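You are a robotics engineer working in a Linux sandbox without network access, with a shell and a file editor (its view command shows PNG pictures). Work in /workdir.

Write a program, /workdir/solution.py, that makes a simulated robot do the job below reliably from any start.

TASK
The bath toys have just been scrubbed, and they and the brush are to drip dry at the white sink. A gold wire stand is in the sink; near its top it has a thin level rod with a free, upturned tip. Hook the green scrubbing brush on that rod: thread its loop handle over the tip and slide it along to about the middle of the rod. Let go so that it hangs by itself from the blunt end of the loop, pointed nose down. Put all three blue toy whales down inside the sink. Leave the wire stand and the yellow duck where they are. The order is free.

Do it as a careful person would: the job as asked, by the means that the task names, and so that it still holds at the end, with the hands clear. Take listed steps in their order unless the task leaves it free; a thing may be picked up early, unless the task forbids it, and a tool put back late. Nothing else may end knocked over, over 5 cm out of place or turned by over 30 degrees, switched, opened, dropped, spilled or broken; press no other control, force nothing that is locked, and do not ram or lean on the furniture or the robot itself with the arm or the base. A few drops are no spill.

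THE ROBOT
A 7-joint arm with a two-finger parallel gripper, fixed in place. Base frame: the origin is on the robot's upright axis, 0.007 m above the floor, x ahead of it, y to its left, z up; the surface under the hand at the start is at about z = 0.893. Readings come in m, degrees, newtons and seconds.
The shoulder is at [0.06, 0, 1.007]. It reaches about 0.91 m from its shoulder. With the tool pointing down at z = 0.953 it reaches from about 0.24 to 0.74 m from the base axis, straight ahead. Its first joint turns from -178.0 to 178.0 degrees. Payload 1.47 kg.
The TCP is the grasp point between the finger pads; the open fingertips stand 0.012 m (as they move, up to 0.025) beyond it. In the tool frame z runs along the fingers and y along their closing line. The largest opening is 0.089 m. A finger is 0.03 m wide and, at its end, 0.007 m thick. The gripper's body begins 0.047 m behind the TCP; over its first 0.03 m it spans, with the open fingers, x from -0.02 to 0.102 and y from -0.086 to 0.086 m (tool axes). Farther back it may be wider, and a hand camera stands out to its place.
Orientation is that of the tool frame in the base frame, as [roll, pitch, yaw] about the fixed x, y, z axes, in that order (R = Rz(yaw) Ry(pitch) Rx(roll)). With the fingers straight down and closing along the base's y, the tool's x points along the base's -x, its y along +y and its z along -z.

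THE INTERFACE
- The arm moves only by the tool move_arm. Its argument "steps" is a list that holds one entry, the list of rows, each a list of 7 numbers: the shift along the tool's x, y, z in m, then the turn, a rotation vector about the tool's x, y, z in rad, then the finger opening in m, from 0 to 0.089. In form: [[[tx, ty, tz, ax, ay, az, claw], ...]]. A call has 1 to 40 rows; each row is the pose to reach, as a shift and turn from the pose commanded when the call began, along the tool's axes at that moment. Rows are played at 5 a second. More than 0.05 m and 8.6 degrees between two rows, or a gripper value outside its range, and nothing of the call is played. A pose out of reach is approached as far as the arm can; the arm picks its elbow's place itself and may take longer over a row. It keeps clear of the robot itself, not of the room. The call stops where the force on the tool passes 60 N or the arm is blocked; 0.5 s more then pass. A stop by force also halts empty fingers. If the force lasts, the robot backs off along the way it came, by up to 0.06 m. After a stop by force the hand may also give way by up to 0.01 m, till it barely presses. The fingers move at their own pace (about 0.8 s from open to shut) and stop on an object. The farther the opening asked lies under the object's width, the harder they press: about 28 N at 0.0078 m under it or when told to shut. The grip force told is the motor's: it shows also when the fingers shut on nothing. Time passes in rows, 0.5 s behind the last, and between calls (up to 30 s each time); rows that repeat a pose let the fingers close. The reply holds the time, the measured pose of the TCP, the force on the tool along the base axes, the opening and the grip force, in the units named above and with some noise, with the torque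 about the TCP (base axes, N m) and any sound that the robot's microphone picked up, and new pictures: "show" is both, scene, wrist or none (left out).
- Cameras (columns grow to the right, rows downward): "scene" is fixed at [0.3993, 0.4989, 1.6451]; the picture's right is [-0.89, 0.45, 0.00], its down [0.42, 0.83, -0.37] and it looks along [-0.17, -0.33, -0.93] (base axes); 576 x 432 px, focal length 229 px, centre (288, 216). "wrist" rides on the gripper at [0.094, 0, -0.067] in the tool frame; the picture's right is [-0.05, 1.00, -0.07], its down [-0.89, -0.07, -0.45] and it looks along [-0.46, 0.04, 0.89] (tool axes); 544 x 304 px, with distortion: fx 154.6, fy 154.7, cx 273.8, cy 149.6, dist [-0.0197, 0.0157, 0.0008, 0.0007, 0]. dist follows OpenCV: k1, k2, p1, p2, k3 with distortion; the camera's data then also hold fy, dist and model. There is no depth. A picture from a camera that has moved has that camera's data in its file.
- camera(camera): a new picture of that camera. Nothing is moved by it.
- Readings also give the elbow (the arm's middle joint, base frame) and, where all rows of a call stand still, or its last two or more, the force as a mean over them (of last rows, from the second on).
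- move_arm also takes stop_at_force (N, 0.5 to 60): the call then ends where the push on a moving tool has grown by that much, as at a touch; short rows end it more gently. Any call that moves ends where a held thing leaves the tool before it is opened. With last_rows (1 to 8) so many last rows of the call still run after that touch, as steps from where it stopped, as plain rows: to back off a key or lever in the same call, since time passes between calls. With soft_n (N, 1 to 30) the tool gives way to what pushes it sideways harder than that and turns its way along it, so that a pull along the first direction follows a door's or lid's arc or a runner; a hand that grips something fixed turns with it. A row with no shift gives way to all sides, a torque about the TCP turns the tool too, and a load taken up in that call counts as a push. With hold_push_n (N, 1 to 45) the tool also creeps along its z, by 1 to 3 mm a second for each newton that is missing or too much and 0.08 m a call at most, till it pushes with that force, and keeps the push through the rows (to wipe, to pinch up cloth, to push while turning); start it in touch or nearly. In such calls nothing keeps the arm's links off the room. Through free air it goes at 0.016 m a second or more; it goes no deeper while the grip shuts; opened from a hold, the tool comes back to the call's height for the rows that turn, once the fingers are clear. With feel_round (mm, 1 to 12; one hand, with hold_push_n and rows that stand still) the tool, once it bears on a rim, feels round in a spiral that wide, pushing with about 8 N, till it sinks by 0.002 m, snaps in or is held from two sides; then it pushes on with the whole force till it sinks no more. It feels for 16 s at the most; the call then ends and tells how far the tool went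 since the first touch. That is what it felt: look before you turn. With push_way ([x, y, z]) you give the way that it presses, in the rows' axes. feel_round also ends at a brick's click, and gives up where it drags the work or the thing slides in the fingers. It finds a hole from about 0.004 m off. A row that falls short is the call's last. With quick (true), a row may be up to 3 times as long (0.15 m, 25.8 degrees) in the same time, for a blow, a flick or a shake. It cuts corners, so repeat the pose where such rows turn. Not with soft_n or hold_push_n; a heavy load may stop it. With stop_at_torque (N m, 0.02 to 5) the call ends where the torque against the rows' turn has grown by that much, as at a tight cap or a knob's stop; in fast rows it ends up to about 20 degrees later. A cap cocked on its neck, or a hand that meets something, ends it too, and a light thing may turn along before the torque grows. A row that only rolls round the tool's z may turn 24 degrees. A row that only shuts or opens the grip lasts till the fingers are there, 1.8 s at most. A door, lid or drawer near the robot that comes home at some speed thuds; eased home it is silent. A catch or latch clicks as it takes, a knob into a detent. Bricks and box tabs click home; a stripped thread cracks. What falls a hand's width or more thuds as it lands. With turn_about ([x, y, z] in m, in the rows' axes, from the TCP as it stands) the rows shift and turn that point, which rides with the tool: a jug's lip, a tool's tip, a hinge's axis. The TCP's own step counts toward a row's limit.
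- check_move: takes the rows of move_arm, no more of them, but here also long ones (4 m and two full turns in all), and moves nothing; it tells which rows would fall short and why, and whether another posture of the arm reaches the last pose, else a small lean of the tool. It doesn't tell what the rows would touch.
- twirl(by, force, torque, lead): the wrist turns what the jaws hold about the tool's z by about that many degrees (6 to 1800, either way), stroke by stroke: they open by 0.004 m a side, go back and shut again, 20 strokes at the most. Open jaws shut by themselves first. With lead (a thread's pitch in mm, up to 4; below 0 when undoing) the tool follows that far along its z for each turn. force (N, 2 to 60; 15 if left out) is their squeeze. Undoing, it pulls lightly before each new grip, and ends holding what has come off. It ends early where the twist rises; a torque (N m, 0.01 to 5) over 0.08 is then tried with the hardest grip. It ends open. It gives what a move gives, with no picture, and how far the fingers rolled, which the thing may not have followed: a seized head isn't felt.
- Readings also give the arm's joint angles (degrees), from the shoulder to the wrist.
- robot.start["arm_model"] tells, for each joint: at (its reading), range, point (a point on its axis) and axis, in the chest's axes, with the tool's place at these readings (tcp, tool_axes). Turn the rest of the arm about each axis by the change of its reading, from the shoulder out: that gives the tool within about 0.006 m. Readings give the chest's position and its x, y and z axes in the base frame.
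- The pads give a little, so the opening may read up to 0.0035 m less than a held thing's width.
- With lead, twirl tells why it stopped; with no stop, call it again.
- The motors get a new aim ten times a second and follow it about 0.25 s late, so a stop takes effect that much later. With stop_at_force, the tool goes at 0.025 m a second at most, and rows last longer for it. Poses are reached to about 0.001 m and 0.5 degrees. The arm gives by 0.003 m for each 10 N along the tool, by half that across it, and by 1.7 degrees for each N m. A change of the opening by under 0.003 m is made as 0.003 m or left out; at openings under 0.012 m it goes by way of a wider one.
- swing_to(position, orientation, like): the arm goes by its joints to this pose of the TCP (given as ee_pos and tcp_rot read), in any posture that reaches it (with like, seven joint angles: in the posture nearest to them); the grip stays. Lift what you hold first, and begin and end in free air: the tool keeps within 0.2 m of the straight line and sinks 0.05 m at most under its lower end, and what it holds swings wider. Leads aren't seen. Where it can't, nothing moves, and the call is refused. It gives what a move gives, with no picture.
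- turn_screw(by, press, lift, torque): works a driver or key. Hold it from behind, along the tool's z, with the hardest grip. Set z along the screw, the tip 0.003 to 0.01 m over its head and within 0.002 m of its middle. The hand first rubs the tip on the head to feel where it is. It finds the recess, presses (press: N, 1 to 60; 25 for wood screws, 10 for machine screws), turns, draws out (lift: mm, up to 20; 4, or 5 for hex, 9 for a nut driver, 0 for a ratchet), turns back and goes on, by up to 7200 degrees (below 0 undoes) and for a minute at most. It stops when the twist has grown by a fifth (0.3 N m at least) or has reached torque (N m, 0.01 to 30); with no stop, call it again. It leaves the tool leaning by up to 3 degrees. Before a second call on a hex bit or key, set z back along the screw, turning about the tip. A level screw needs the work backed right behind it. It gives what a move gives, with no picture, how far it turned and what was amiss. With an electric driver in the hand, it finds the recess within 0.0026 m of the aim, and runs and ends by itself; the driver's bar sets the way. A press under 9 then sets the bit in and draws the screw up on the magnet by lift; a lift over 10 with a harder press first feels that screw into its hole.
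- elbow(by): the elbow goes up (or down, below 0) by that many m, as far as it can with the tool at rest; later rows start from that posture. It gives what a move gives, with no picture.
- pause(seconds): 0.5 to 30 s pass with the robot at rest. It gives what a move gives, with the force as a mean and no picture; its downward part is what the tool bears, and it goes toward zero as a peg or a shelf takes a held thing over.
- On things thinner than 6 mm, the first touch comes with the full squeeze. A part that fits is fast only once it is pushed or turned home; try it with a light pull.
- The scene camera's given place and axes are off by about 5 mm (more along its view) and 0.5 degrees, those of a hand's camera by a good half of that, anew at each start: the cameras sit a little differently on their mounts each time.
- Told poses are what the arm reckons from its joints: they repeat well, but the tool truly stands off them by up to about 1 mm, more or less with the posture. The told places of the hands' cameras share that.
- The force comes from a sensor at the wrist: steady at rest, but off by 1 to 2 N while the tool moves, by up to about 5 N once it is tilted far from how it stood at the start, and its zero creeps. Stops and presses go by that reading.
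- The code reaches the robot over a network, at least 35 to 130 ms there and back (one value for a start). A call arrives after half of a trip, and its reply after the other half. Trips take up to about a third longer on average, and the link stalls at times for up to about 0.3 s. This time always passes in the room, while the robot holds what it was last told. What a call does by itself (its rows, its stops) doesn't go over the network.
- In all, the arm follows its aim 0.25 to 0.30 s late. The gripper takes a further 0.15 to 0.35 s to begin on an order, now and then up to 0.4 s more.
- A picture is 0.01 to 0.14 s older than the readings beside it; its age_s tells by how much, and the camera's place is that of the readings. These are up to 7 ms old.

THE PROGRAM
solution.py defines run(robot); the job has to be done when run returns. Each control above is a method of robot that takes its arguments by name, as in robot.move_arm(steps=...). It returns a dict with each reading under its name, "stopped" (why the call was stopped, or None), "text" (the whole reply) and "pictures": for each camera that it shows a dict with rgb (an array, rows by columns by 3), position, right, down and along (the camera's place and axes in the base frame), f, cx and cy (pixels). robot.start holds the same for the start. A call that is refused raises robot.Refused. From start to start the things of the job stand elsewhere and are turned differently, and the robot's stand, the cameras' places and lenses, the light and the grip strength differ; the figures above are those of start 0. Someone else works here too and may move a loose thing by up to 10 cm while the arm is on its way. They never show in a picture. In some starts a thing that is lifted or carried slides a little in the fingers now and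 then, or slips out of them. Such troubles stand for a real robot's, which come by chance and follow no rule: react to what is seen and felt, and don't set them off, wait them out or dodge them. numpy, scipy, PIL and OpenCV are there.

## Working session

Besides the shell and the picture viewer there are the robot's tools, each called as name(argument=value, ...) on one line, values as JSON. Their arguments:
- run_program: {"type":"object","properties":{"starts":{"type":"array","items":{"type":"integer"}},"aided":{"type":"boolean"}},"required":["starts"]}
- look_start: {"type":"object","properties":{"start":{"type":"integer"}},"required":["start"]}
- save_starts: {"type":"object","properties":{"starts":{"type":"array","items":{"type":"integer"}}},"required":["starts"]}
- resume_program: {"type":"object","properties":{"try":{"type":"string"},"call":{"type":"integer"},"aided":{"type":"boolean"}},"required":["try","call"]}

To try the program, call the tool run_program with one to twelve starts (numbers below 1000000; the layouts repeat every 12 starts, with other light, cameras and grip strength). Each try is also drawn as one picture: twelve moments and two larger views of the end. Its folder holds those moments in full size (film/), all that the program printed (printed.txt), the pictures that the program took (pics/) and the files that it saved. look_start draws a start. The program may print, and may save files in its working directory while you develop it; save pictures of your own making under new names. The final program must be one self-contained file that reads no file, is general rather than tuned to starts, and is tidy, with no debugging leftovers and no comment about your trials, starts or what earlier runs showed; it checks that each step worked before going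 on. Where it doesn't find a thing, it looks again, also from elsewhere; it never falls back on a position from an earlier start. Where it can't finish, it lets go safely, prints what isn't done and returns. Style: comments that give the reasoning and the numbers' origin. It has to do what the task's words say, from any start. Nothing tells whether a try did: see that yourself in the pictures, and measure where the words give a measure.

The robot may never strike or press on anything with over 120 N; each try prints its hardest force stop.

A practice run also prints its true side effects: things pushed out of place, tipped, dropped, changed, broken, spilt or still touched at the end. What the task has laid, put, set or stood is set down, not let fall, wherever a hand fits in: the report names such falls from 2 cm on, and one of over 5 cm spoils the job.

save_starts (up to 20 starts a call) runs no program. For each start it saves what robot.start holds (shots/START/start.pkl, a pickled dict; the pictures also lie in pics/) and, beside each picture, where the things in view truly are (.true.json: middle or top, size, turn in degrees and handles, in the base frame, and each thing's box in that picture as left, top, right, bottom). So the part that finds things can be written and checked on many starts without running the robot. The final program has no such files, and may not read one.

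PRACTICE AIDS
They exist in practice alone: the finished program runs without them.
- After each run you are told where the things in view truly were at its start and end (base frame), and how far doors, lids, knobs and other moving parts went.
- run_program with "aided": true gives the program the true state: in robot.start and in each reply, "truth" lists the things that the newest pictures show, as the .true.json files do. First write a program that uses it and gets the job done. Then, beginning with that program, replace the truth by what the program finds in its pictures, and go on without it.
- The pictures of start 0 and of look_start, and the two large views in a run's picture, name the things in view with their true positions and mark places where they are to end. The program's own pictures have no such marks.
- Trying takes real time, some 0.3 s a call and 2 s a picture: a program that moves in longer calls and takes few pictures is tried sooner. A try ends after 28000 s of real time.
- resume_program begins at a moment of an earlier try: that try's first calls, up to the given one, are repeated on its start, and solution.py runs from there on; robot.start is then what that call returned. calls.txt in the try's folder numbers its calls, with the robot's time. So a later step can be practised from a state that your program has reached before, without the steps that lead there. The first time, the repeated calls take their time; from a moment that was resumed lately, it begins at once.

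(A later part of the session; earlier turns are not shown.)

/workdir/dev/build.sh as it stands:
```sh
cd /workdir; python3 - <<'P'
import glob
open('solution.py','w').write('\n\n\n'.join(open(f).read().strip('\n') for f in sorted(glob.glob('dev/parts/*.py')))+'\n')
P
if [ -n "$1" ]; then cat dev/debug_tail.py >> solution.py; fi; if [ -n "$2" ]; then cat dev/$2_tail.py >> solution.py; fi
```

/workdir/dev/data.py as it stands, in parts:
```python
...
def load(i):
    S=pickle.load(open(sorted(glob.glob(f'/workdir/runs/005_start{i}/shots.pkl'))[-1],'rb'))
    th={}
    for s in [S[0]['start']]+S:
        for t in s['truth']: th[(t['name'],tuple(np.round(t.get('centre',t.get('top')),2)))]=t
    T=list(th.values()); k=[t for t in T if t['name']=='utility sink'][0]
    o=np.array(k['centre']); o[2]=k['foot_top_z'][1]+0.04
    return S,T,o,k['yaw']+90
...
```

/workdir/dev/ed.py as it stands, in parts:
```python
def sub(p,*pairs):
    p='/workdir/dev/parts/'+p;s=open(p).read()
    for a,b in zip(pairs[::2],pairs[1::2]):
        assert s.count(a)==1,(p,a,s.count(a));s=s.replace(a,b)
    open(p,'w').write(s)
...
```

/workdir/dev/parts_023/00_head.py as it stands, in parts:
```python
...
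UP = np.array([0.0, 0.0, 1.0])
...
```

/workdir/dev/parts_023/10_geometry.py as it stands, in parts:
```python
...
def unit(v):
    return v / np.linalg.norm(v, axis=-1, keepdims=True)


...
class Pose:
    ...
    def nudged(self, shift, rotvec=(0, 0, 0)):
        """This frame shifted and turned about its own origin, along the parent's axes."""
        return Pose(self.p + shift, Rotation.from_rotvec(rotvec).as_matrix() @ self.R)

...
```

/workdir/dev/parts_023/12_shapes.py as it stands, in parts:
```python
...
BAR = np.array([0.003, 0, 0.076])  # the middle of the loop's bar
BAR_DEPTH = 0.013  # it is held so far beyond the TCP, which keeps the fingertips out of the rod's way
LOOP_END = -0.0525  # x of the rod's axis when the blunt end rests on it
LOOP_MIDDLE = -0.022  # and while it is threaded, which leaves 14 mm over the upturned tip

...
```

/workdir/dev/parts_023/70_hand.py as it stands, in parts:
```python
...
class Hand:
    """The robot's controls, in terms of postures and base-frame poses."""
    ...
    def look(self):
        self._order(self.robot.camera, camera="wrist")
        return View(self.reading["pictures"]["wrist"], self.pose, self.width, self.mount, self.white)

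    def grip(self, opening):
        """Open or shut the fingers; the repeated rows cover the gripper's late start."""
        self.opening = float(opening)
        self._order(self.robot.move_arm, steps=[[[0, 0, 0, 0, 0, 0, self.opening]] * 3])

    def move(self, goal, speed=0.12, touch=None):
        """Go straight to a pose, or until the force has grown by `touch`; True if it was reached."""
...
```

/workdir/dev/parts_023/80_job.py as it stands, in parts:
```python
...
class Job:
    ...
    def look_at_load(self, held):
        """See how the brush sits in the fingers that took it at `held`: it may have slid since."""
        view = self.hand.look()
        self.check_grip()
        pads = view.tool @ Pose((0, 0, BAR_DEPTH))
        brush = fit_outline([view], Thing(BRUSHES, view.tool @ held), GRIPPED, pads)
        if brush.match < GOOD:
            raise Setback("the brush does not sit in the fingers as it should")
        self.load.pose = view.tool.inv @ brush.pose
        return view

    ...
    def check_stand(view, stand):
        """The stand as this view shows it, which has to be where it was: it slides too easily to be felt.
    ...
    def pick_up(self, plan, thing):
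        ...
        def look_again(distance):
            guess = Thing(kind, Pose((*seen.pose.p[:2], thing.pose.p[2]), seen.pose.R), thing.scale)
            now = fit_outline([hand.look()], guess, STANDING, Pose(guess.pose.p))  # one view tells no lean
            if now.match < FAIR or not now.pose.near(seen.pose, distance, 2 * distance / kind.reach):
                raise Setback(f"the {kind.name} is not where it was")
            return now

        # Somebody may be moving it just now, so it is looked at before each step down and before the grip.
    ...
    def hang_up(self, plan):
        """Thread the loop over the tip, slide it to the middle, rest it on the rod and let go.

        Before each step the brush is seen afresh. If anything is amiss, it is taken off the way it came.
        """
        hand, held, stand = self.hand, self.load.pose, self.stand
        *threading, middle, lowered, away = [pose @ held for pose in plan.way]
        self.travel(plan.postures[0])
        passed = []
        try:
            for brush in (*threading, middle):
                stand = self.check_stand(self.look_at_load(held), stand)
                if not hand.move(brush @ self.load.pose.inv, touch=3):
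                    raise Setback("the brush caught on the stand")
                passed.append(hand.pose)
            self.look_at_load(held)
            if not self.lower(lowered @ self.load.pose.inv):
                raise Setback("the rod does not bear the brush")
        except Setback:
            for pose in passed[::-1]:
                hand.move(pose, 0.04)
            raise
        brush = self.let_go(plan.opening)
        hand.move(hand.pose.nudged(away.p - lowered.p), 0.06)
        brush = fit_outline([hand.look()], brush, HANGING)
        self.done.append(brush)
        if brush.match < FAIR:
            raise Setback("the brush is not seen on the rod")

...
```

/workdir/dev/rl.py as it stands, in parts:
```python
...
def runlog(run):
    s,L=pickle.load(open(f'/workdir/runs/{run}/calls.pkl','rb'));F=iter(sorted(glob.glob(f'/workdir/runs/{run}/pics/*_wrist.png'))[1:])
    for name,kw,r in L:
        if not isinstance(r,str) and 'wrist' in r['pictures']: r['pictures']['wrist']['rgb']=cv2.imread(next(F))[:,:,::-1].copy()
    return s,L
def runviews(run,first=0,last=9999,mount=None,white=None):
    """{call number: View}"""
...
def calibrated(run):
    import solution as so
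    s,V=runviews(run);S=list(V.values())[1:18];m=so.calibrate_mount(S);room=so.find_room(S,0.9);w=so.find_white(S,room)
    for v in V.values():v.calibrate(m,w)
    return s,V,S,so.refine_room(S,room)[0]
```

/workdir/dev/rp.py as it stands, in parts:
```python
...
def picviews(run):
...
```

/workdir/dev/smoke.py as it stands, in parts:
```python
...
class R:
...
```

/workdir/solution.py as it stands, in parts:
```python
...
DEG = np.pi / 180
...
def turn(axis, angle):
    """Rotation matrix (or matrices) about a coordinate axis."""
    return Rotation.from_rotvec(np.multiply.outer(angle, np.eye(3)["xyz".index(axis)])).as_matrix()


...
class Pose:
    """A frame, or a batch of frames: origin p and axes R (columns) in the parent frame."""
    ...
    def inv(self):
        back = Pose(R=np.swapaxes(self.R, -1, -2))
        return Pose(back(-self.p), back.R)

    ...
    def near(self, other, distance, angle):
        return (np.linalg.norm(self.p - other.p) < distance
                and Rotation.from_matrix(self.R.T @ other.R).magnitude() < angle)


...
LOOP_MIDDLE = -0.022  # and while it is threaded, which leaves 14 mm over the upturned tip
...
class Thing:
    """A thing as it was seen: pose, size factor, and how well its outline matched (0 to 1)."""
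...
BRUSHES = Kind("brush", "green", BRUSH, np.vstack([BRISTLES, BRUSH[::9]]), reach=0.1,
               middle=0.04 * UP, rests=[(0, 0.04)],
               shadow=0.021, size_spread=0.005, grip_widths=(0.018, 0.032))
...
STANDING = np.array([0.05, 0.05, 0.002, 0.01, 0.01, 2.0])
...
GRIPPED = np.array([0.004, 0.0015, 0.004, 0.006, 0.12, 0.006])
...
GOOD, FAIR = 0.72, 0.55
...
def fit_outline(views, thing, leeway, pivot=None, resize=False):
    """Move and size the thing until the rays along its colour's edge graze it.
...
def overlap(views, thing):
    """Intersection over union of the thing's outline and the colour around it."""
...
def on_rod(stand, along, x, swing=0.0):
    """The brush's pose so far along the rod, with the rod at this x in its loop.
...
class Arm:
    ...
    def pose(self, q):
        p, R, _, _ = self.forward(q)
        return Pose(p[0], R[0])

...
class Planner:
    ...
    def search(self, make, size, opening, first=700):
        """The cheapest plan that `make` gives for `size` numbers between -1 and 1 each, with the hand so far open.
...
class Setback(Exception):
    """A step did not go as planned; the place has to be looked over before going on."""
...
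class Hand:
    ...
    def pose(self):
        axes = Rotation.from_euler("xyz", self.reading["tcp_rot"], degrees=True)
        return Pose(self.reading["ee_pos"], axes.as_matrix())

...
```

resume_program(try="016_start32", call=46, aided=true)

```text
start 32: the program ran to its end; ended at 68 s after 5 calls; force stops 0; side effects: none; picture: runs/031_start32/film.png
truly, at the start (base frame, m): scrubbing brush middle [0.573, 0.051, 0.947], turned 38.0 degrees; roll stand arm top [0.478, -0.162, 1.089], turned -88.0 degrees; toy whale middle [0.514, 0.364, 0.929], turned -96.0 degrees; utility sink middle [0.608, -0.325, 0.435], turned -95.0 degrees; toy whale middle [0.578, 0.503, 0.929], turned 11.0 degrees; toy whale middle [0.634, 0.304, 0.929], turned 0.0 degrees; rubber duck middle [0.447, 0.581, 0.926], turned 85.0 degrees
truly, at the end (base frame, m): scrubbing brush middle [0.53, 0.111, 0.933], turned 2.0 degrees; roll stand arm top [0.478, -0.162, 1.089], turned -88.0 degrees; toy whale middle [0.514, 0.364, 0.929], turned -96.0 degrees; utility sink middle [0.608, -0.325, 0.435], turned -95.0 degrees; toy whale middle [0.578, 0.503, 0.929], turned 11.0 degrees; toy whale middle [0.634, 0.304, 0.929], turned 0.0 degrees; laundry capsule middle [0.697, 0.132, 0.918], turned 78.0 degrees; laundry capsule middle [0.738, 0.129, 0.918], turned 89.0 degrees; laundry capsule middle [0.701, 0.178, 0.918], turned 80.0 degrees; laundry capsule middle [0.742, 0.174, 0.918], turned 86.0 degrees; laundry capsule middle [0.779, 0.125, 0.918], turned 84.0 degrees; laundry capsule middle [0.705, 0.223, 0.918], turned 80.0 degrees; capsule tub middle [0.743, 0.195, 0.929], turned -95.0 degrees; laundry capsule middle [0.784, 0.17, 0.918], turned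 80.0 degrees; laundry capsule middle [0.746, 0.219, 0.918], turned 78.0 degrees; laundry capsule middle [0.709, 0.268, 0.918], turned 84.0 degrees
truly, parts that move: tap spout turns from 0 (shut) to 60 (open) degrees: 0 at the start, 0 to 0 on the way, 0 at the end; hand soap pump slides from 0 (shut) to 12 (open) mm: -0 at the start, -0 to -0 on the way, -0 at the end
grip [0.58  0.053 0.988] 0.0255 None
lift [0.574 0.048 1.063] 0.0255 None
swing [0.562 0.023 1.109] 0.0 the held thing left the tool; the commanded pose is now the measured one
```

resume_program(try="012_start20", call=46, aided=true)

```text
start 20: the program ran to its end; ended at 64 s after 4 calls; force stops 0; side effects: none; picture: runs/032_start20/film.png
truly, at the start (base frame, m): scrubbing brush middle [0.573, 0.051, 0.947], turned 38.0 degrees; roll stand arm top [0.478, -0.162, 1.089], turned -88.0 degrees; toy whale middle [0.514, 0.364, 0.929], turned -96.0 degrees; utility sink middle [0.608, -0.325, 0.435], turned -95.0 degrees; toy whale middle [0.578, 0.503, 0.929], turned 11.0 degrees; toy whale middle [0.634, 0.304, 0.929], turned 0.0 degrees
truly, at the end (base frame, m): scrubbing brush middle [0.583, 0.052, 0.947], turned 39.0 degrees; roll stand arm top [0.478, -0.162, 1.089], turned -88.0 degrees; toy whale middle [0.514, 0.364, 0.929], turned -96.0 degrees; utility sink middle [0.608, -0.325, 0.435], turned -95.0 degrees; toy whale middle [0.578, 0.503, 0.929], turned 11.0 degrees; toy whale middle [0.634, 0.304, 0.929], turned 0.0 degrees; laundry capsule middle [0.738, 0.129, 0.918], turned 89.0 degrees; laundry capsule middle [0.742, 0.174, 0.918], turned 86.0 degrees; laundry capsule middle [0.779, 0.125, 0.918], turned 84.0 degrees; capsule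 tub middle [0.743, 0.195, 0.929], turned -95.0 degrees; laundry capsule middle [0.746, 0.219, 0.918], turned 78.0 degrees; laundry capsule middle [0.784, 0.17, 0.918], turned 80.0 degrees; laundry capsule middle [0.787, 0.215, 0.918], turned 94.0 degrees; laundry capsule middle [0.75, 0.264, 0.918], turned 81.0 degrees; laundry capsule middle [0.792, 0.26, 0.918], turned 85.0 degrees; plug middle [0.857, -0.133, 0.878], turned -101.0 degrees
truly, parts that move: serum bottle flip lid turns from 0 (shut) to 150 (open) degrees: -0 at the start, -0 to -0 on the way, -0 at the end; tap spout turns from 0 (shut) to 60 (open) degrees: 0 at the start, 0 to 0 on the way, 0 at the end; hand soap pump slides from 0 (shut) to 12 (open) mm: -0 at the start, -0 to -0 on the way, -0 at the end; hot tap turns from 0 (shut) to 85 (open) degrees: 0 at the start, 0 to 0 on the way, 0 at the end; cold tap turns from 0 (shut) to 85 (open) degrees: -0 at the start, -0 to -0 on the way, -0 at the end
grip [0.578 0.053 0.985] 0.0257 None
lift [0.571 0.047 1.058] 0.0 stopped in row 5: the held thing left the tool; the commanded pose is now the measured one
```

```bash
cd /workdir && sh dev/build.sh && cmp solution.py dev/solution_023.py
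cat > dev/t_thread.py <<'P'
# true brush centre minus planned, in the stand frame, at the threading steps (mm: across, up) and true tilt
import sys,glob,pickle,re; sys.path[:0]=['/workdir','/workdir/dev']
from solution import *
for pre in sys.argv[1:]:
  for d in sorted(glob.glob(f'/workdir/runs/{pre}_start*')):
    s,L=pickle.load(open(d+'/calls.pkl','rb')); T=open(d+'/log.txt').read().split('\n'); calls=[]
    for i,l in enumerate(T[:-2]):
        if l.startswith(' fit_outline') and T[i+1].startswith(' refine_stand') and '#' in T[i+2]: calls.append(int(re.search(r'#(\d+)',T[i+2]).group(1)))
    rod=[t for _,_,r in L if not isinstance(r,str) for t in r.get('truth',[]) if t['name']=='roll stand arm']
    if not rod: continue
    st=Pose(rod[0]['top'],turn('z',(rod[0]['yaw']+90)*DEG)); out=[]
    for n in calls[-4:]:
        b=[t for t in L[n-1][2]['truth'] if t['name']=='scrubbing brush']
        if b: e=(st.inv(b[0]['centre'])-st.inv(on_rod(st,0,LOOP_MIDDLE)((0,0,.042))))*1e3; out.append('(%3.0f %3.0f t%d)'%(e[1],e[2],b[0]['tilt']))
    print(d.split('/')[-1],*out)
P
python3 dev/t_thread.py 016 020 026; grep -h "plan_brush" runs/026_*/log.txt | cut -c1-220; grep -h -A1 "^ fit_outline" runs/026_*/log.txt | grep -B1 refine_stand | grep -v "^--" | sed 's/.* m0/m0/; s/.*share/share/' | paste - - - - - - - - | cut -c1-260
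```

```text
016_start24 (  0  -2 t70) ( -0  -1 t70) (  0  -2 t70) ( -2  -2 t70)
016_start25 (  1  -4 t71) (  1  -3 t70) (  2  -4 t70) (  1  -4 t69)
016_start26 (  0   0 t71) ( -2   0 t71) ( -1  -1 t72) ( -1   1 t72)
016_start27 (  0  -2 t71) (  0  -3 t71) (  2  -2 t70) (  2  -2 t67)
016_start28 (  2  -6 t73) (  1  -9 t73) (  1 -10 t72) (  4  -7 t72)
016_start29 (  2  -3 t69) ( -1  -4 t72) (  2  -2 t70) (  3  -8 t63)
016_start30 (  4  -2 t69) (  4  -3 t69) (  4  -2 t69) (  4  -3 t70)
016_start31 ( 10  -6 t69) (  7  -6 t69) (  8  -5 t69) (  8  -3 t69)
016_start32 ( -0  -1 t69) ( -2  -1 t66) ( -1  -2 t67) ( -1   3 t68)
016_start33 (  0  -4 t73) ( -1  -4 t72) (  1  -4 t74) (  0  -4 t74)
016_start34 ( -3  -4 t69) ( -3  -4 t70) ( -2  -3 t70) ( -7  -5 t72)
016_start35 (  3   0 t69) (  2  -1 t68) (  3  -1 t68) (  2  -1 t70)
020_start36 ( -4  -4 t74) ( -2  -3 t73) ( -3  -4 t73) ( -3  -4 t73)
020_start37 ( -1   0 t71) ( -2  -1 t70) ( -1   0 t71) ( -3   1 t72)
020_start38 (  2  -3 t73) (  0  -2 t73) ( -1  -2 t73) (  6  -1 t67)
020_start39 (  2  -3 t72) (  1  -3 t72) (  3  -4 t72) (  1  -3 t72)
020_start43 (  1  -5 t74) ( -0  -6 t75) ( -0  -5 t75) (  4  -9 t67)
020_start47 (  4  -6 t68) (  5  -6 t68) (  5  -7 t68) (  3  -6 t71)
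026_start112 (  2  -3 t72) (  3  -3 t72) (  2  -2 t72) (  2  -5 t70)
026_start124 (  4  -4 t71) (  5  -4 t71) (  3  -2 t72) (  3  -5 t72)
026_start128 (  7  -6 t71) (  7  -6 t70) (  6  -4 t71) (  4  -3 t71)
026_start32 (  1  -5 t74) (  0  -5 t74) ( -2  -5 t73) (  0  -6 t74)
 plan_brush [2.3s] cost 0.13 room[-0.177  0.626  0.08 ] z[ 0.54 -0.09 -0.83] arm 179(#20) hand 67 fing 55 op0.060 || cost 0.03 room[-0.254  0.143  0.167] z[ 0.15 -0.66 -0.74] arm 29(#20) hand 16 fing 21 op0.060
 plan_brush [2.4s] cost 0.13 room[-0.098  0.666  0.079] z[ 0.55 -0.09 -0.83] arm 178(#20) hand 65 fing 55 op0.060 || cost 0.03 room[-0.253  0.144  0.167] z[ 0.14 -0.66 -0.74] arm 29(#20) hand 16 fing 21 op0.060
 plan_brush [2.0s] cost 0.11 room[-0.098  0.666  0.08 ] z[ 0.53 -0.09 -0.84] arm 181(#20) hand 69 fing 55 op0.060 || cost 0.03 room[-0.254  0.144  0.167] z[ 0.15 -0.67 -0.72] arm 32(#20) hand 16 fing 21 op0.060
 plan_brush [1.7s] cost 0.07 room[-0.098  0.666  0.08 ] z[ 0.47 -0.08 -0.88] arm 187(#20) hand 77 fing 55 op0.060 || cost 0.03 room[-0.254  0.143  0.167] z[ 0.16 -0.72 -0.67] arm 32(#20) hand 17 fing 20 op0.060
 plan_brush [2.0s] cost 0.09 room[-0.176  0.625  0.081] z[ 0.5  -0.08 -0.86] arm 185(#20) hand 73 fing 57 op0.060 || cost 0.02 room[-0.253  0.141  0.167] z[ 0.15 -0.7  -0.7 ] arm 29(#20) hand 16 fing 21 op0.060
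 plan_brush [3.2s] cost 0.11 room[-0.223  0.553  0.081] z[ 0.52 -0.09 -0.85] arm 182(#20) hand 70 fing 57 op0.060 || cost 0.03 room[-0.252  0.143  0.169] z[ 0.14 -0.68 -0.72] arm 31(#20) hand 16 fing 20 op0.060
 plan_brush [1.7s] cost 0.04 room[-0.062  0.379  0.079] z[ 0.26  0.25 -0.93] arm 195(#20) hand 94 fing 55 op0.060 || cost 0.02 room[-0.27   0.175  0.162] z[ 0.09 -0.82 -0.57] arm 187(#20) hand 47 fing 22 op0.060
 plan_brush [1.9s] cost 0.04 room[-0.067  0.451  0.08 ] z[ 0.24  0.25 -0.94] arm 197(#20) hand 68 fing 36 op0.060 || cost 0.02 room[-0.27   0.176  0.161] z[ 0.08 -0.82 -0.56] arm 184(#20) hand 47 fing 23 op0.060
 plan_brush [1.7s] cost 0.04 room[-0.064  0.372  0.081] z[ 0.21  0.21 -0.95] arm 201(#20) hand 96 fing 57 op0.060 || cost 0.03 room[-0.271  0.169  0.162] z[ 0.1  -0.85 -0.52] arm 178(#20) hand 48 fing 20 op0.060
m0.94 d[-2.5 -0.1 -1.1] a[-0.1  3.6 -0.1]	share 0.85	m0.95 d[-2.3 -0.5 -1.6] a[-0.1  3.8 -0.1]	share 0.81	m0.96 d[-1.6 -0.3 -2.5] a[-0.1  3.6 -0.1]	share 0.79	m0.95 d[-1.9 -0.4 -1.9] a[-0.1  3.5 -0.1]	share 0.88
m0.89 d[-1.6  0.  -4.9] a[-0.   1.5 -0. ]	share 0.92	m0.90 d[-1.8  0.  -4.5] a[-0.   1.7 -0. ]	share 0.92	m0.91 d[-0.2 -0.3 -3.3] a[0.  0.5 0. ]	share 0.91	m0.91 d[-0.4  0.  -3.3] a[ 0.   0.5 -0. ]	share 0.90
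m0.95 d[-8.6  0.6 -2.6] a[0.1 4.6 0.2]	share 0.90	m0.97 d[-9.   0.3 -2.6] a[0.1 5.1 0.2]	share 0.83	m0.97 d[-7.4  0.1 -3.5] a[0.1 4.4 0.2]	share 0.88	m0.96 d[-7.8 -0.1 -3.1] a[0.1 4.3 0.2]	share 0.83
m0.93 d[-4.9 -0.7 -1.1] a[-0.1  2.2  0. ]	share 0.88	m0.95 d[-4.  -1.6 -0.7] a[-0.2  2.6 -0. ]	share 0.88	m0.93 d[-4.  -0.7 -0.7] a[-0.1  2.3 -0. ]	share 0.74	m0.95 d[-5.  -1.4 -0.9] a[-0.2  2.   0. ]	share 0.93
```

```bash
cd /workdir; cat > dev/offset_tail.py <<'P'

# ======== DEV ONLY: pictures with the fingers at known offsets from the deep grip
def _run(robot):
    hand = Hand(robot); hand.opening = 0.06
    deep = hand.pose @ Pose((0, 0, 0.008)); hand.move(deep); hand.grip(0.036)
    nose = unit(-deep.R[:, 0] * [1, 1, 0])
    for dx, dz in ((0, 0), (0, 8), (0, 16), (0, 23), (-10, 12), (-18, 16), (-8, 0), (-16, 0), (-24, 0), (-34, 0)):
        hand.move(deep.nudged((dx * nose + dz * UP) / 1000)); hand.look()
P
sh dev/build.sh dbg offset
```

```text
(no output)
```

resume_program(try="023_start128", call=46, aided=true)

```text
start 128: the program ran to its end; ended at 73 s after 23 calls; force stops 0; side effects: none; picture: runs/033_start128/film.png
truly, at the start (base frame, m): scrubbing brush middle [0.573, 0.051, 0.947], turned 38.0 degrees; roll stand arm top [0.478, -0.162, 1.089], turned -88.0 degrees; toy whale middle [0.514, 0.364, 0.929], turned -96.0 degrees; utility sink middle [0.608, -0.325, 0.435], turned -95.0 degrees; toy whale middle [0.578, 0.503, 0.929], turned 11.0 degrees; toy whale middle [0.634, 0.304, 0.929], turned 0.0 degrees
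truly, at the end (base frame, m): scrubbing brush middle [0.573, 0.051, 0.947], turned 38.0 degrees; toy whale middle [0.514, 0.364, 0.929], turned -96.0 degrees; utility sink middle [0.608, -0.325, 0.435], turned -95.0 degrees; toy whale middle [0.578, 0.503, 0.929], turned 11.0 degrees; toy whale middle [0.634, 0.304, 0.929], turned 0.0 degrees; laundry capsule middle [0.697, 0.132, 0.918], turned 78.0 degrees; laundry capsule middle [0.701, 0.178, 0.918], turned 80.0 degrees; laundry capsule middle [0.738, 0.129, 0.918], turned 89.0 degrees; laundry capsule middle [0.742, 0.174, 0.918], turned 86.0 degrees; laundry capsule middle [0.705, 0.223, 0.918], turned 80.0 degrees; laundry capsule middle [0.779, 0.125, 0.918], turned 84.0 degrees; capsule tub middle [0.743, 0.195, 0.929], turned -95.0 degrees; laundry capsule middle [0.746, 0.219, 0.918], turned 78.0 degrees; laundry capsule middle [0.784, 0.17, 0.918], turned 80.0 degrees; laundry capsule middle [0.709, 0.268, 0.918], turned 84.0 degrees; laundry capsule middle [0.787, 0.215, 0.918], turned 94.0 degrees
```

resume_program(try="018_start112", call=46, aided=true)

```text
start 112: the program ran to its end; ended at 80 s after 23 calls; force stops 0; side effects: none; picture: runs/034_start112/film.png
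truly, at the start (base frame, m): scrubbing brush middle [0.621, -0.04, 0.937], turned -49.0 degrees; roll stand arm top [0.351, -0.458, 1.08], turned -118.0 degrees; toy whale middle [0.573, 0.142, 0.92], turned -107.0 degrees; utility sink middle [0.365, -0.639, 0.425], turned -129.0 degrees; toy whale middle [0.842, -0.095, 0.92], turned 53.0 degrees; toy whale middle [0.776, 0.087, 0.92], turned 7.0 degrees; sun lotion bottle flip lid middle [0.512, -0.299, 1.072], turned to -0.0 degrees (shut 0.0, open 150.0); sun lotion bottle middle [0.512, -0.299, 0.982], turned -28.0 degrees
truly, at the end (base frame, m): scrubbing brush middle [0.621, -0.04, 0.937], turned -49.0 degrees; roll stand arm top [0.351, -0.458, 1.08], turned -118.0 degrees; toy whale middle [0.573, 0.142, 0.92], turned -107.0 degrees; utility sink middle [0.365, -0.639, 0.425], turned -129.0 degrees; toy whale middle [0.842, -0.095, 0.92], turned 53.0 degrees; toy whale middle [0.776, 0.087, 0.92], turned 7.0 degrees; laundry capsule middle [0.775, -0.204, 0.909], turned 50.0 degrees; laundry capsule middle [0.748, -0.238, 0.909], turned 46.0 degrees; laundry capsule middle [0.721, -0.271, 0.909], turned 46.0 degrees; sun lotion bottle middle [0.512, -0.299, 0.982], turned -28.0 degrees; laundry capsule middle [0.811, -0.234, 0.909], turned 47.0 degrees; sun lotion bottle flip lid middle [0.512, -0.299, 1.072], turned to -0.0 degrees (shut 0.0, open 150.0); laundry capsule middle [0.784, -0.267, 0.909], turned 44.0 degrees; capsule tub middle [0.768, -0.284, 0.921], turned -129.0 degrees; laundry capsule middle [0.756, -0.3, 0.909], turned 52.0 degrees; sink sponge middle [0.895, 0.155, 0.912]
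truly, parts that move: sun lotion bottle flip lid turns from 0 (shut) to 150 (open) degrees: -0 at the start, -0 to -0 on the way, -0 at the end
```

```bash
cd /workdir && sh dev/build.sh && cat > dev/t_slid.py <<'P'
import sys,os,pickle; sys.path[:0]=['/workdir','/workdir/dev']
from solution import *
import rl,rp
def data():
    if os.path.exists('/tmp/slid.pkl'): return pickle.load(open('/tmp/slid.pkl','rb'))
    D=[]
    for run,orig,c,yaw in (('033_start128','023_start128',(0.573,0.051,0.947),38),('034_start112','018_start112',(0.621,-0.04,0.937),-49)):
        W,room=rp.picviews(orig); m=W[0].told.inv@W[0].pose
        s,V=rl.runviews(run,mount=m,white=W[0].white)
        D.append((list(V.values())[1:],Pose(np.array(c)-0.042*UP,turn('z',yaw*DEG))))
    pickle.dump(D,open('/tmp/slid.pkl','wb')); return D
if __name__=='__main__':
  for V,true in data():
    held=V[0].tool.inv@true; pad=(0,0,0.005); hole=(LOOP_MIDDLE,0,0.049)
    for v in V:
        row='true slide %-14s'%((true.inv(v.tool(pad))-held.inv(pad))*1e3).round()[[0,2]]
        for lee in (GRIPPED,GRIPPED*[2.5,1,2.5,1,1,1]):
            b=fit_outline([v],Thing(BRUSHES,v.tool@held),lee,v.tool@Pose(pad))
            row+=' | m%.2f slide %-12s hole err %-12s pitch %3.0f'%(b.match,((b.pose.inv(v.tool(pad))-held.inv(pad))*1e3).round()[[0,2]],((true.inv(b.pose(hole))-hole)*1e3).round()[[0,2]],Rotation.from_matrix(true.R.T@b.pose.R).as_rotvec(degrees=True)[1])
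        print(row)
P
ls runs/033_start128/pics | head -4; ls runs/033_start128/pics | wc -l; python3 dev/t_slid.py
```

```text
055_wrist.json
055_wrist.png
056_wrist.json
056_wrist.png
24Traceback (most recent call last):
  File "/workdir/dev/t_slid.py", line 13, in <module>
    for V,true in data():
                  ~~~~^^
  File "/workdir/dev/t_slid.py", line 9, in data
    s,V=rl.runviews(run,mount=m,white=W[0].white)
        ~~~~~~~~~~~^^^^^^^^^^^^^^^^^^^^^^^^^^^^^^
  File "/workdir/dev/rl.py", line 10, in runviews
    s,L=runlog(run);V={};rd=dict(s)
        ~~~~~~^^^^^
  File "/workdir/dev/rl.py", line 5, in runlog
    if not isinstance(r,str) and 'wrist' in r['pictures']: r['pictures']['wrist']['rgb']=cv2.imread(next(F))[:,:,::-1].copy()
                                                                                                    ~~~~^^^
StopIteration
```

```bash
cd /workdir && ls runs/033_start128/pics runs/034_start112/pics | tr '\n' ' ' | cut -c1-900; echo; python3 - <<'P'
s=open('dev/rl.py').read()
s=s.replace("_wrist.png'))[1:])","_wrist.png'))[-sum(not isinstance(r,str) and 'wrist' in r['pictures'] for _,_,r in L):])")
open('dev/rl.py','w').write(s)
P
python3 dev/t_slid.py
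```

```text
runs/033_start128/pics: 055_wrist.json 055_wrist.png 056_wrist.json 056_wrist.png 060_wrist.json 060_wrist.png 062_wrist.json 062_wrist.png 065_wrist.json 065_wrist.png 067_wrist.json 067_wrist.png 069_wrist.json 069_wrist.png 071_wrist.json 071_wrist.png 073_wrist.json 073_wrist.png 075_wrist.json 075_wrist.png 078_wrist.json 078_wrist.png 080_wrist.json 080_wrist.png  runs/034_start112/pics: 057_wrist.json 057_wrist.png 062_wrist.json 062_wrist.png 064_wrist.json 064_wrist.png 066_wrist.json 066_wrist.png 068_wrist.json 068_wrist.png 070_wrist.json 070_wrist.png 072_wrist.json 072_wrist.png 075_wrist.json 075_wrist.png 077_wrist.json 077_wrist.png 079_wrist.json 079_wrist.png 081_wrist.json 081_wrist.png 

true slide [-0.  0.]      | m0.96 slide [0. 1.]      hole err [-0. -0.]    pitch   1 | m0.96 slide [-0.  1.]    hole err [-0. -0.]    pitch   1
true slide [0. 7.]        | m0.94 slide [-1.  7.]    hole err [0. 1.]      pitch   2 | m0.96 slide [-2.  8.]    hole err [1. 0.]      pitch   2
true slide [ 0. 15.]      | m0.96 slide [-2. 16.]    hole err [1. 1.]      pitch   2 | m0.96 slide [-5. 16.]    hole err [3. 0.]      pitch   3
true slide [-0. 22.]      | m0.81 slide [-3.  8.]    hole err [ 2. 14.]    pitch   1 | m0.93 slide [-11.  23.]  hole err [7. 0.]      pitch   4
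true slide [-9. 13.]      | m0.94 slide [-6. 11.]    hole err [-4.  1.]    pitch   0 | m0.94 slide [-7. 13.]    hole err [-3. -0.]    pitch   1
true slide [-18.  14.]    | m0.76 slide [-5.  8.]    hole err [-12.   6.]  pitch  -2 | m0.89 slide [-18.  14.]  hole err [-1.  1.]    pitch   3
true slide [-8. -1.]      | m0.98 slide [-8. -0.]    hole err [-0. -0.]    pitch   1 | m0.98 slide [-8. -0.]    hole err [-0.  0.]    pitch   2
true slide [-16.   1.]    | m0.81 slide [-6.  1.]    hole err [-8. -2.]    pitch  -3 | m0.90 slide [-15.   1.]  hole err [-1. -1.]    pitch   0
true slide [-23.  -1.]    | m0.84 slide [-15.  -0.]  hole err [-7. -2.]    pitch  -2 | m0.96 slide [-22.  -1.]  hole err [-1. -0.]    pitch   1
true slide [-34.  -0.]    | m0.60 slide [-5.  3.]    hole err [-23.  -8.]  pitch -11 | m0.72 slide [-19.   3.]  hole err [-13.  -5.]  pitch  -6
true slide [-0.  0.]      | m0.95 slide [1. 3.]      hole err [-3. -1.]    pitch   4 | m0.95 slide [0. 5.]      hole err [-3. -2.]    pitch   5
true slide [0. 8.]        | m0.79 slide [6. 3.]      hole err [-6.  6.]    pitch   2 | m0.78 slide [7. 3.]      hole err [-7.  6.]    pitch   1
true slide [-0. 16.]      | m0.87 slide [ 3. 13.]    hole err [-2.  2.]    pitch  -1 | m0.91 slide [ 2. 17.]    hole err [-3.  0.]    pitch   1
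true slide [ 0. 23.]      | m0.82 slide [4. 9.]      hole err [-0. 12.]    pitch  -6 | m0.94 slide [-1. 22.]    hole err [-0.  2.]    pitch   2
true slide [-10.  12.]    | m0.69 slide [-3.  1.]    hole err [-8. 11.]    pitch   2 | m0.77 slide [-8.  9.]    hole err [-6.  5.]    pitch   5
true slide [-18.  16.]    | m0.70 slide [-8.  4.]    hole err [-11.  13.]  pitch   2 | m0.88 slide [-16.  16.]  hole err [-3.  1.]    pitch   2
true slide [-8.  1.]      | m0.92 slide [-6.  2.]    hole err [-3. -1.]    pitch   3 | m0.93 slide [-9.  5.]    hole err [-2. -3.]    pitch   6
true slide [-16.   0.]    | m0.88 slide [-11.  -1.]  hole err [-4.  1.]    pitch  -1 | m0.91 slide [-15.   3.]  hole err [-3. -2.]    pitch   4
true slide [-24.   0.]    | m0.73 slide [-12.   0.]  hole err [-9. -1.]    pitch  -5 | m0.89 slide [-24.   5.]  hole err [-4. -4.]    pitch   7
true slide [-34.  -0.]    | m0.60 slide [-13.  -0.]  hole err [-17.  -1.]  pitch  -7 | m0.90 slide [-33.   3.]  hole err [-5. -3.]    pitch   6
```

```bash
cd /workdir && cat > dev/t_slid2.py <<'P'
import sys,glob,re; sys.path[:0]=['/workdir','/workdir/dev']
from t_slid import *
def multi(v,held,pad):
    F=[fit_outline([v],Thing(BRUSHES,v.tool@held@Pose((x,0,-z))),GRIPPED,v.tool@Pose(pad)) for x in (0,.012,.024) for z in (0,.01,.02)]
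    return F[0],max(F,key=lambda t:t.match)
hole=(LOOP_MIDDLE,0,0.049)
for V,true in data():
    held=V[0].tool.inv@true; pad=(0,0,0.005)
    for v in V:
        a,b=multi(v,held,pad)
        print('true %-12s m %.2f>%.2f slide %-12s hole err %s'%(((true.inv(v.tool(pad))-held.inv(pad))*1e3).round()[[0,2]],a.match,b.match,((b.pose.inv(v.tool(pad))-held.inv(pad))*1e3).round()[[0,2]],((true.inv(b.pose(hole))-hole)*1e3).round()[[0,2]]))
for d in sorted(glob.glob('/workdir/runs/026_*'))+sorted(glob.glob('/workdir/runs/017_*')):
    run=d.split('/')[-1]; pad=(0,0,0.005 if run<'020' and 0 or run>'025' else 0.013)
    s,V,S,room=rl.calibrated(run); T=open(d+'/log.txt').read().split('\n')
    calls=[int(re.search(r'#(\d+)',T[i+2]).group(1))-1 for i,l in enumerate(T[:-2]) if l.startswith(' fit_outline') and T[i+1].startswith(' refine_stand') and '#' in T[i+2]][-4:]
    calls.append(calls[-1]+2); before=[n for n in V if n<calls[0]]
    g=V[before[-1]]; t=[t for t in V[before[-2]].truth if t['name']=='scrubbing brush']
    l=[l for l in T[:[i for i,l in enumerate(T) if f'#{before[-1]-1} ' in l][0]] if l.startswith(' fit_outline')][-1]
    p=np.array(re.search(r'brush \[(.*?)\]',l).group(1).split(),float); yaw=float(re.search(r'rpy\[(.*?)\]',l).group(1).split()[2])
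    held=g.tool.inv@Pose(p,turn('z',yaw*DEG)); out=[]
    for n in calls:
        v=V[n]; a,b=multi(v,held,pad); sl=lambda b:np.linalg.norm(b.pose.inv(v.tool(pad))-held.inv(pad))*1e3
        out.append('%.2f+%.3f %2.0f>%2.0f'%(a.match,b.match-a.match,sl(a),sl(b)))
    print(run,' | '.join(out))
P
timeout 560 python3 dev/t_slid2.py
```

```text
true [-0.  0.]    m 0.96>0.97 slide [1. 2.]      hole err [-2. -2.]
true [0. 7.]      m 0.94>0.96 slide [1. 9.]      hole err [-2. -1.]
true [ 0. 15.]    m 0.96>0.98 slide [-0. 17.]    hole err [-0. -0.]
true [-0. 22.]    m 0.81>0.94 slide [-22.  22.]  hole err [15.  1.]
true [-9. 13.]    m 0.94>0.96 slide [-6. 14.]    hole err [-3. -1.]
true [-18.  14.]  m 0.76>0.90 slide [-19.  16.]  hole err [-0. -1.]
true [-8. -1.]    m 0.98>0.98 slide [-8. -0.]    hole err [-0. -0.]
true [-16.   1.]  m 0.81>0.91 slide [-17.   4.]  hole err [ 1. -3.]
true [-23.  -1.]  m 0.84>0.96 slide [-22.  -1.]  hole err [-1. -0.]
true [-34.  -0.]  m 0.60>0.85 slide [-28.   2.]  hole err [-5. -2.]
true [-0.  0.]    m 0.95>0.95 slide [-1.  5.]    hole err [-2. -3.]
true [0. 8.]      m 0.79>0.92 slide [ 1. 18.]    hole err [-8. -6.]
true [-0. 16.]    m 0.87>0.91 slide [ 2. 16.]    hole err [-3.  1.]
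true [ 0. 23.]    m 0.82>0.94 slide [-5. 23.]    hole err [1. 1.]
true [-10.  12.]  m 0.69>0.87 slide [-8. 13.]    hole err [-3. -0.]
true [-18.  16.]  m 0.70>0.88 slide [-18.  17.]  hole err [-3. -1.]
true [-8.  1.]    m 0.92>0.93 slide [-9.  5.]    hole err [-2. -3.]
true [-16.   0.]  m 0.88>0.91 slide [-14.   3.]  hole err [-3. -1.]
true [-24.   0.]  m 0.73>0.90 slide [-25.   6.]  hole err [-3. -5.]
true [-34.  -0.]  m 0.60>0.91 slide [-33.   3.]  hole err [-4. -4.]
026_start112 0.94+0.021  3> 6 | 0.96+0.008  4> 5 | 0.94+0.021  5> 7 | 0.95+0.004  4> 5 | 0.93+0.021  4> 7
026_start124 0.91+0.044  5> 9 | 0.91+0.052  5> 8 | 0.92+0.038  3> 6 | 0.90+0.043  4> 8 | 0.93+0.037  3> 8
026_start128 0.95+0.008  4> 9 | 0.96+0.020  4> 5 | 0.96+0.012  4> 6 | 0.95+0.023  4> 5 | 0.98+0.000  4> 4
026_start32 0.93+0.020  2> 8 | 0.94+0.017  2>12 | 0.93+0.025  2> 9 | 0.95+0.016  3> 8 | 0.93+0.013  3> 8
017_start100 0.95+0.000  6> 8 | 0.95+0.007  6> 7 | 0.93+0.022  6>10 | 0.94+0.002  6>10 | 0.95+0.011  6> 7
017_start101 0.94+0.007  4> 6 | 0.95+0.000  5> 6 | 0.95+0.000  5> 5 | 0.96+0.009  4> 5 | 0.97+0.000  4> 4
017_start102 0.96+0.016  2> 3 | 0.98+0.000  2> 2 | 0.96+0.009  3> 4 | 0.96+0.010  3> 4 | 0.96+0.007  4> 6
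017_start103 0.93+0.031  5> 8 | 0.96+0.009  5> 7 | 0.95+0.021  5> 7 | 0.95+0.017  6> 9 | 0.95+0.025  6> 8
017_start104 0.95+0.022  5> 9 | 0.96+0.004  5> 7 | 0.97+0.000  5> 5 | 0.96+0.014  5> 6 | 0.97+0.011  5> 6
017_start105 0.95+0.010  4>10 | 0.95+0.012  4> 6 | 0.96+0.000  5> 5 | 0.97+0.000  4> 4 | 0.95+0.009  4> 8
017_start106 0.96+0.030  3>12 | 0.98+0.000  7> 7 | 0.96+0.013  3>13 | 0.97+0.009  9>11 | 0.96+0.003  7> 9
017_start107 0.96+0.010  3> 4 | 0.98+0.014  4> 5 | 0.96+0.010  4> 5 | 0.96+0.017  3> 5 | 0.97+0.004  4> 6
017_start108 0.95+0.020  5> 8 | 0.93+0.027  5> 8 | 0.96+0.000  5> 5 | 0.95+0.004  5> 8 | 0.96+0.000  5> 5
017_start109 0.96+0.009  6> 7 | 0.94+0.016  3> 9 | 0.95+0.008  2> 9 | 0.94+0.023  2> 8 | 0.94+0.019  2>10
017_start110 0.92+0.021  1> 4 | 0.93+0.024  2>10 | 0.93+0.021  2> 4 | 0.90+0.017  2> 4 | 0.90+0.005  2>12
017_start111 0.97+0.004  2> 2 | 0.96+0.017  1> 2 | 0.94+0.017  2> 7 | 0.95+0.008  1> 9 | 0.96+0.010  1> 2
```

```bash
cd /workdir && python3 - <<'P'
import sys; sys.path.insert(0,'dev')
from ed import *
sub('12_shapes.py',"BAR_DEPTH = 0.013  # it is held so far beyond the TCP, which keeps the fingertips out of the rod's way",
 "BAR_DEPTH = 0.005  # it is held so far beyond the TCP, in the middle of the 37 mm long pads",
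 "which leaves 14 mm over the upturned tip","which leaves 14 mm over the upturned tip and more to the fingers")
sub('80_job.py','''        """See how the brush sits in the fingers that took it at `held`: it may have slid since."""
''','''        """See how the brush sits in the fingers that took it at `held`: it may have slid since.

        A fit finds its way over about 1 cm, so others are begun where the brush's weight would draw it.
        They have to be clearly better, as a picture tells little of a shift along the line of sight.
        """
''','''        brush = fit_outline([view], Thing(BRUSHES, view.tool @ held), GRIPPED, pads)
''','''        guesses = [view.tool @ held @ Pose((x, 0, z)) for x in (0, 0.012, 0.024) for z in (0, -0.01, -0.02)]
        fits = [fit_outline([view], Thing(BRUSHES, guess), GRIPPED, pads) for guess in guesses]
        brush = max(fits, key=lambda t: t.match + 0.08 * (t is fits[0]))
''','''            guess = Thing(kind, Pose((*seen.pose.p[:2], thing.pose.p[2]), seen.pose.R), thing.scale)
            now = fit_outline([hand.look()], guess, STANDING, Pose(guess.pose.p))  # one view tells no lean
            if now.match < FAIR or not now.pose.near(seen.pose, distance, 2 * distance / kind.reach):
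                raise Setback(f"the {kind.name} is not where it was")
            return now
''','''            view = hand.look()
            guess = Thing(kind, Pose((*seen.pose.p[:2], thing.pose.p[2]), seen.pose.R), thing.scale)
            now = fit_outline([view], guess, STANDING, Pose(guess.pose.p))  # one view tells no lean
            if now.match > FAIR and now.pose.near(seen.pose, distance, 2 * distance / kind.reach):
                return now
            if overlap([view], seen) > max(GOOD, now.match - 0.05):  # seen end-on, a fit may stray to no gain
                return seen
            raise Setback(f"the {kind.name} is not where it was")
''','''                stand = self.check_stand(self.look_at_load(held), stand)
                if not hand.move(brush @ self.load.pose.inv, touch=3):
                    raise Setback("the brush caught on the stand")
                passed.append(hand.pose)
''','''                stand = self.check_stand(self.look_at_load(held), stand)
                if not passed and np.linalg.norm(self.load.pose(BAR) - held(BAR)) > 0.015:  # half a pad
                    raise Setback("the brush has slid too far in the fingers")
                if not hand.move(brush @ self.load.pose.inv, touch=3):
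                    raise Setback("the brush caught on the stand")
                passed.append(brush)
''','''            for pose in passed[::-1]:
                hand.move(pose, 0.04)
''','''            for brush in passed[::-1]:
                hand.move(brush @ self.load.pose.inv, 0.04)
''')
P
sh dev/build.sh; awk 'length>120' solution.py | wc -l
cat > /tmp/t112.py <<'P'
import sys; sys.path[:0]=['/workdir','/workdir/dev']
from solution import *
import rl, t_slid
s,V,S,room=rl.calibrated('026_start112')
for n,p,y in ((80,(0.701,-0.054,0.896),-49),(192,(0.705,-0.056,0.895),-48)):
    seen=Thing(BRUSHES,Pose(p,turn('z',y*DEG))); f=fit_outline([V[n]],seen,STANDING,Pose(seen.pose.p)); print(n,round(overlap([V[n]],seen),2),round(f.match,2))
for V,true in t_slid.data():
    held=V[0].tool.inv@true
    print([(round(float(overlap([v],Thing(BRUSHES,v.tool@held))),2),round(float(fit_outline([v],Thing(BRUSHES,v.tool@held),STANDING,Pose((v.tool@held).p)).match),2)) for v in [V[0]]+V[6:]])
P
python3 /tmp/t112.py; cat dev/smoke.py | head -30
```

```text
0
80 0.78 0.88
192 0.92 0.91
[(0.97, 0.96), (0.93, 0.97), (0.74, 0.77), (0.67, 0.96), (0.49, 0.79)]
[(0.89, 0.93), (0.76, 0.92), (0.58, 0.89), (0.48, 0.91), (0.36, 0.89)]
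# replay a run's calls as long as they agree, then go on with ideal kinematics and stubbed close-up vision
import sys,os;sys.path[:0]=['/workdir/dev','/workdir'];os.chdir('/tmp')
import solution as so,numpy as np;from rl import *
class R:
    replay=True
    class Refused(Exception):pass
    def __init__(s,run): s.start,s.L=runlog(run);s.n=0;s.r=dict(s.start);s.arm=so.Arm(s.start,so.Pose());s.live=False
    def rec(s,name,kw):
        if not s.live and s.n<len(s.L) and s.L[s.n][0]==name:
            k=s.L[s.n][1];same=name=='camera' or (np.allclose(k['position'],kw['position'],atol=0.04) if name=='swing_to' else np.allclose(k['steps'][0][-1],kw['steps'][0][-1],atol=0.02))
            if same:
                s.n+=1;r=s.L[s.n-1][2]
                if isinstance(r,str):raise s.Refused(r)
                s.r.update(r)
                if name=='camera':s.pic=r['pictures']
                return r
        if not s.live:
            print('LIVE from',s.n);s.live=True
            so.fit_outline=lambda v,t,*a,**k:so.Thing(t.kind,t.pose,t.scale,.9);so.refine_stand=lambda v,st,*a:(st,.9);so.Job.take_stock=lambda *a:None
    def at(s,q,**k):
        t=s.arm.pose(q);s.r.update({'ee_pos':t.p,'tcp_rot':so.Rotation.from_matrix(t.R).as_euler('xyz',degrees=True),'joint angles':np.degrees(q),'stopped':None,**k});return dict(s.r)
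    def camera(s,**kw): return s.rec('camera',kw) or {**s.r,'pictures':s.pic}
    def pause(s,**kw): return s.rec('pause',kw) or dict(s.r)
    def swing_to(s,**kw): return s.rec('swing_to',kw) or s.at(np.radians(kw['like']))
    def move_arm(s,**kw):
        r=s.rec('move_arm',kw)
        if r:return r
        rows=np.array(kw['steps'][0]);d=np.diff(np.vstack([np.zeros(7),rows]),axis=0)
        assert len(rows)<=40 and np.linalg.norm(d[:,:3],axis=1).max()<.05 and np.linalg.norm(d[:,3:6],axis=1).max()<.15 and 0<=rows[:,6].min() and rows[:,6].max()<=.089
        q=np.radians(s.r['joint angles']);t=s.arm.pose(q)
```

```bash
cd /workdir && cat > dev/slid_tail.py <<'P'

# ======== DEV ONLY: the first two grips are off, as if the brush had slid
_grip, _offs = Hand.grip, [(-0.022, 0.0), (-0.008, 0.016)]
def _off(self, opening):
    if opening == 0 and self.opening > 0 and _offs and self.width < 0.065:
        dx, dz = _offs.pop(0)
        self.move(self.pose.nudged(dx * unit(-self.pose.R[:, 0] * [1, 1, 0]) + dz * UP))
    _grip(self, opening)
Hand.grip = _off
P
sh dev/build.sh dbg && timeout 550 python3 dev/smoke.py 026_start32 2>&1 | tail -5; sh dev/build.sh dbg slid
```

```text
The brush hangs on the rod and the whales are in the sink.
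```

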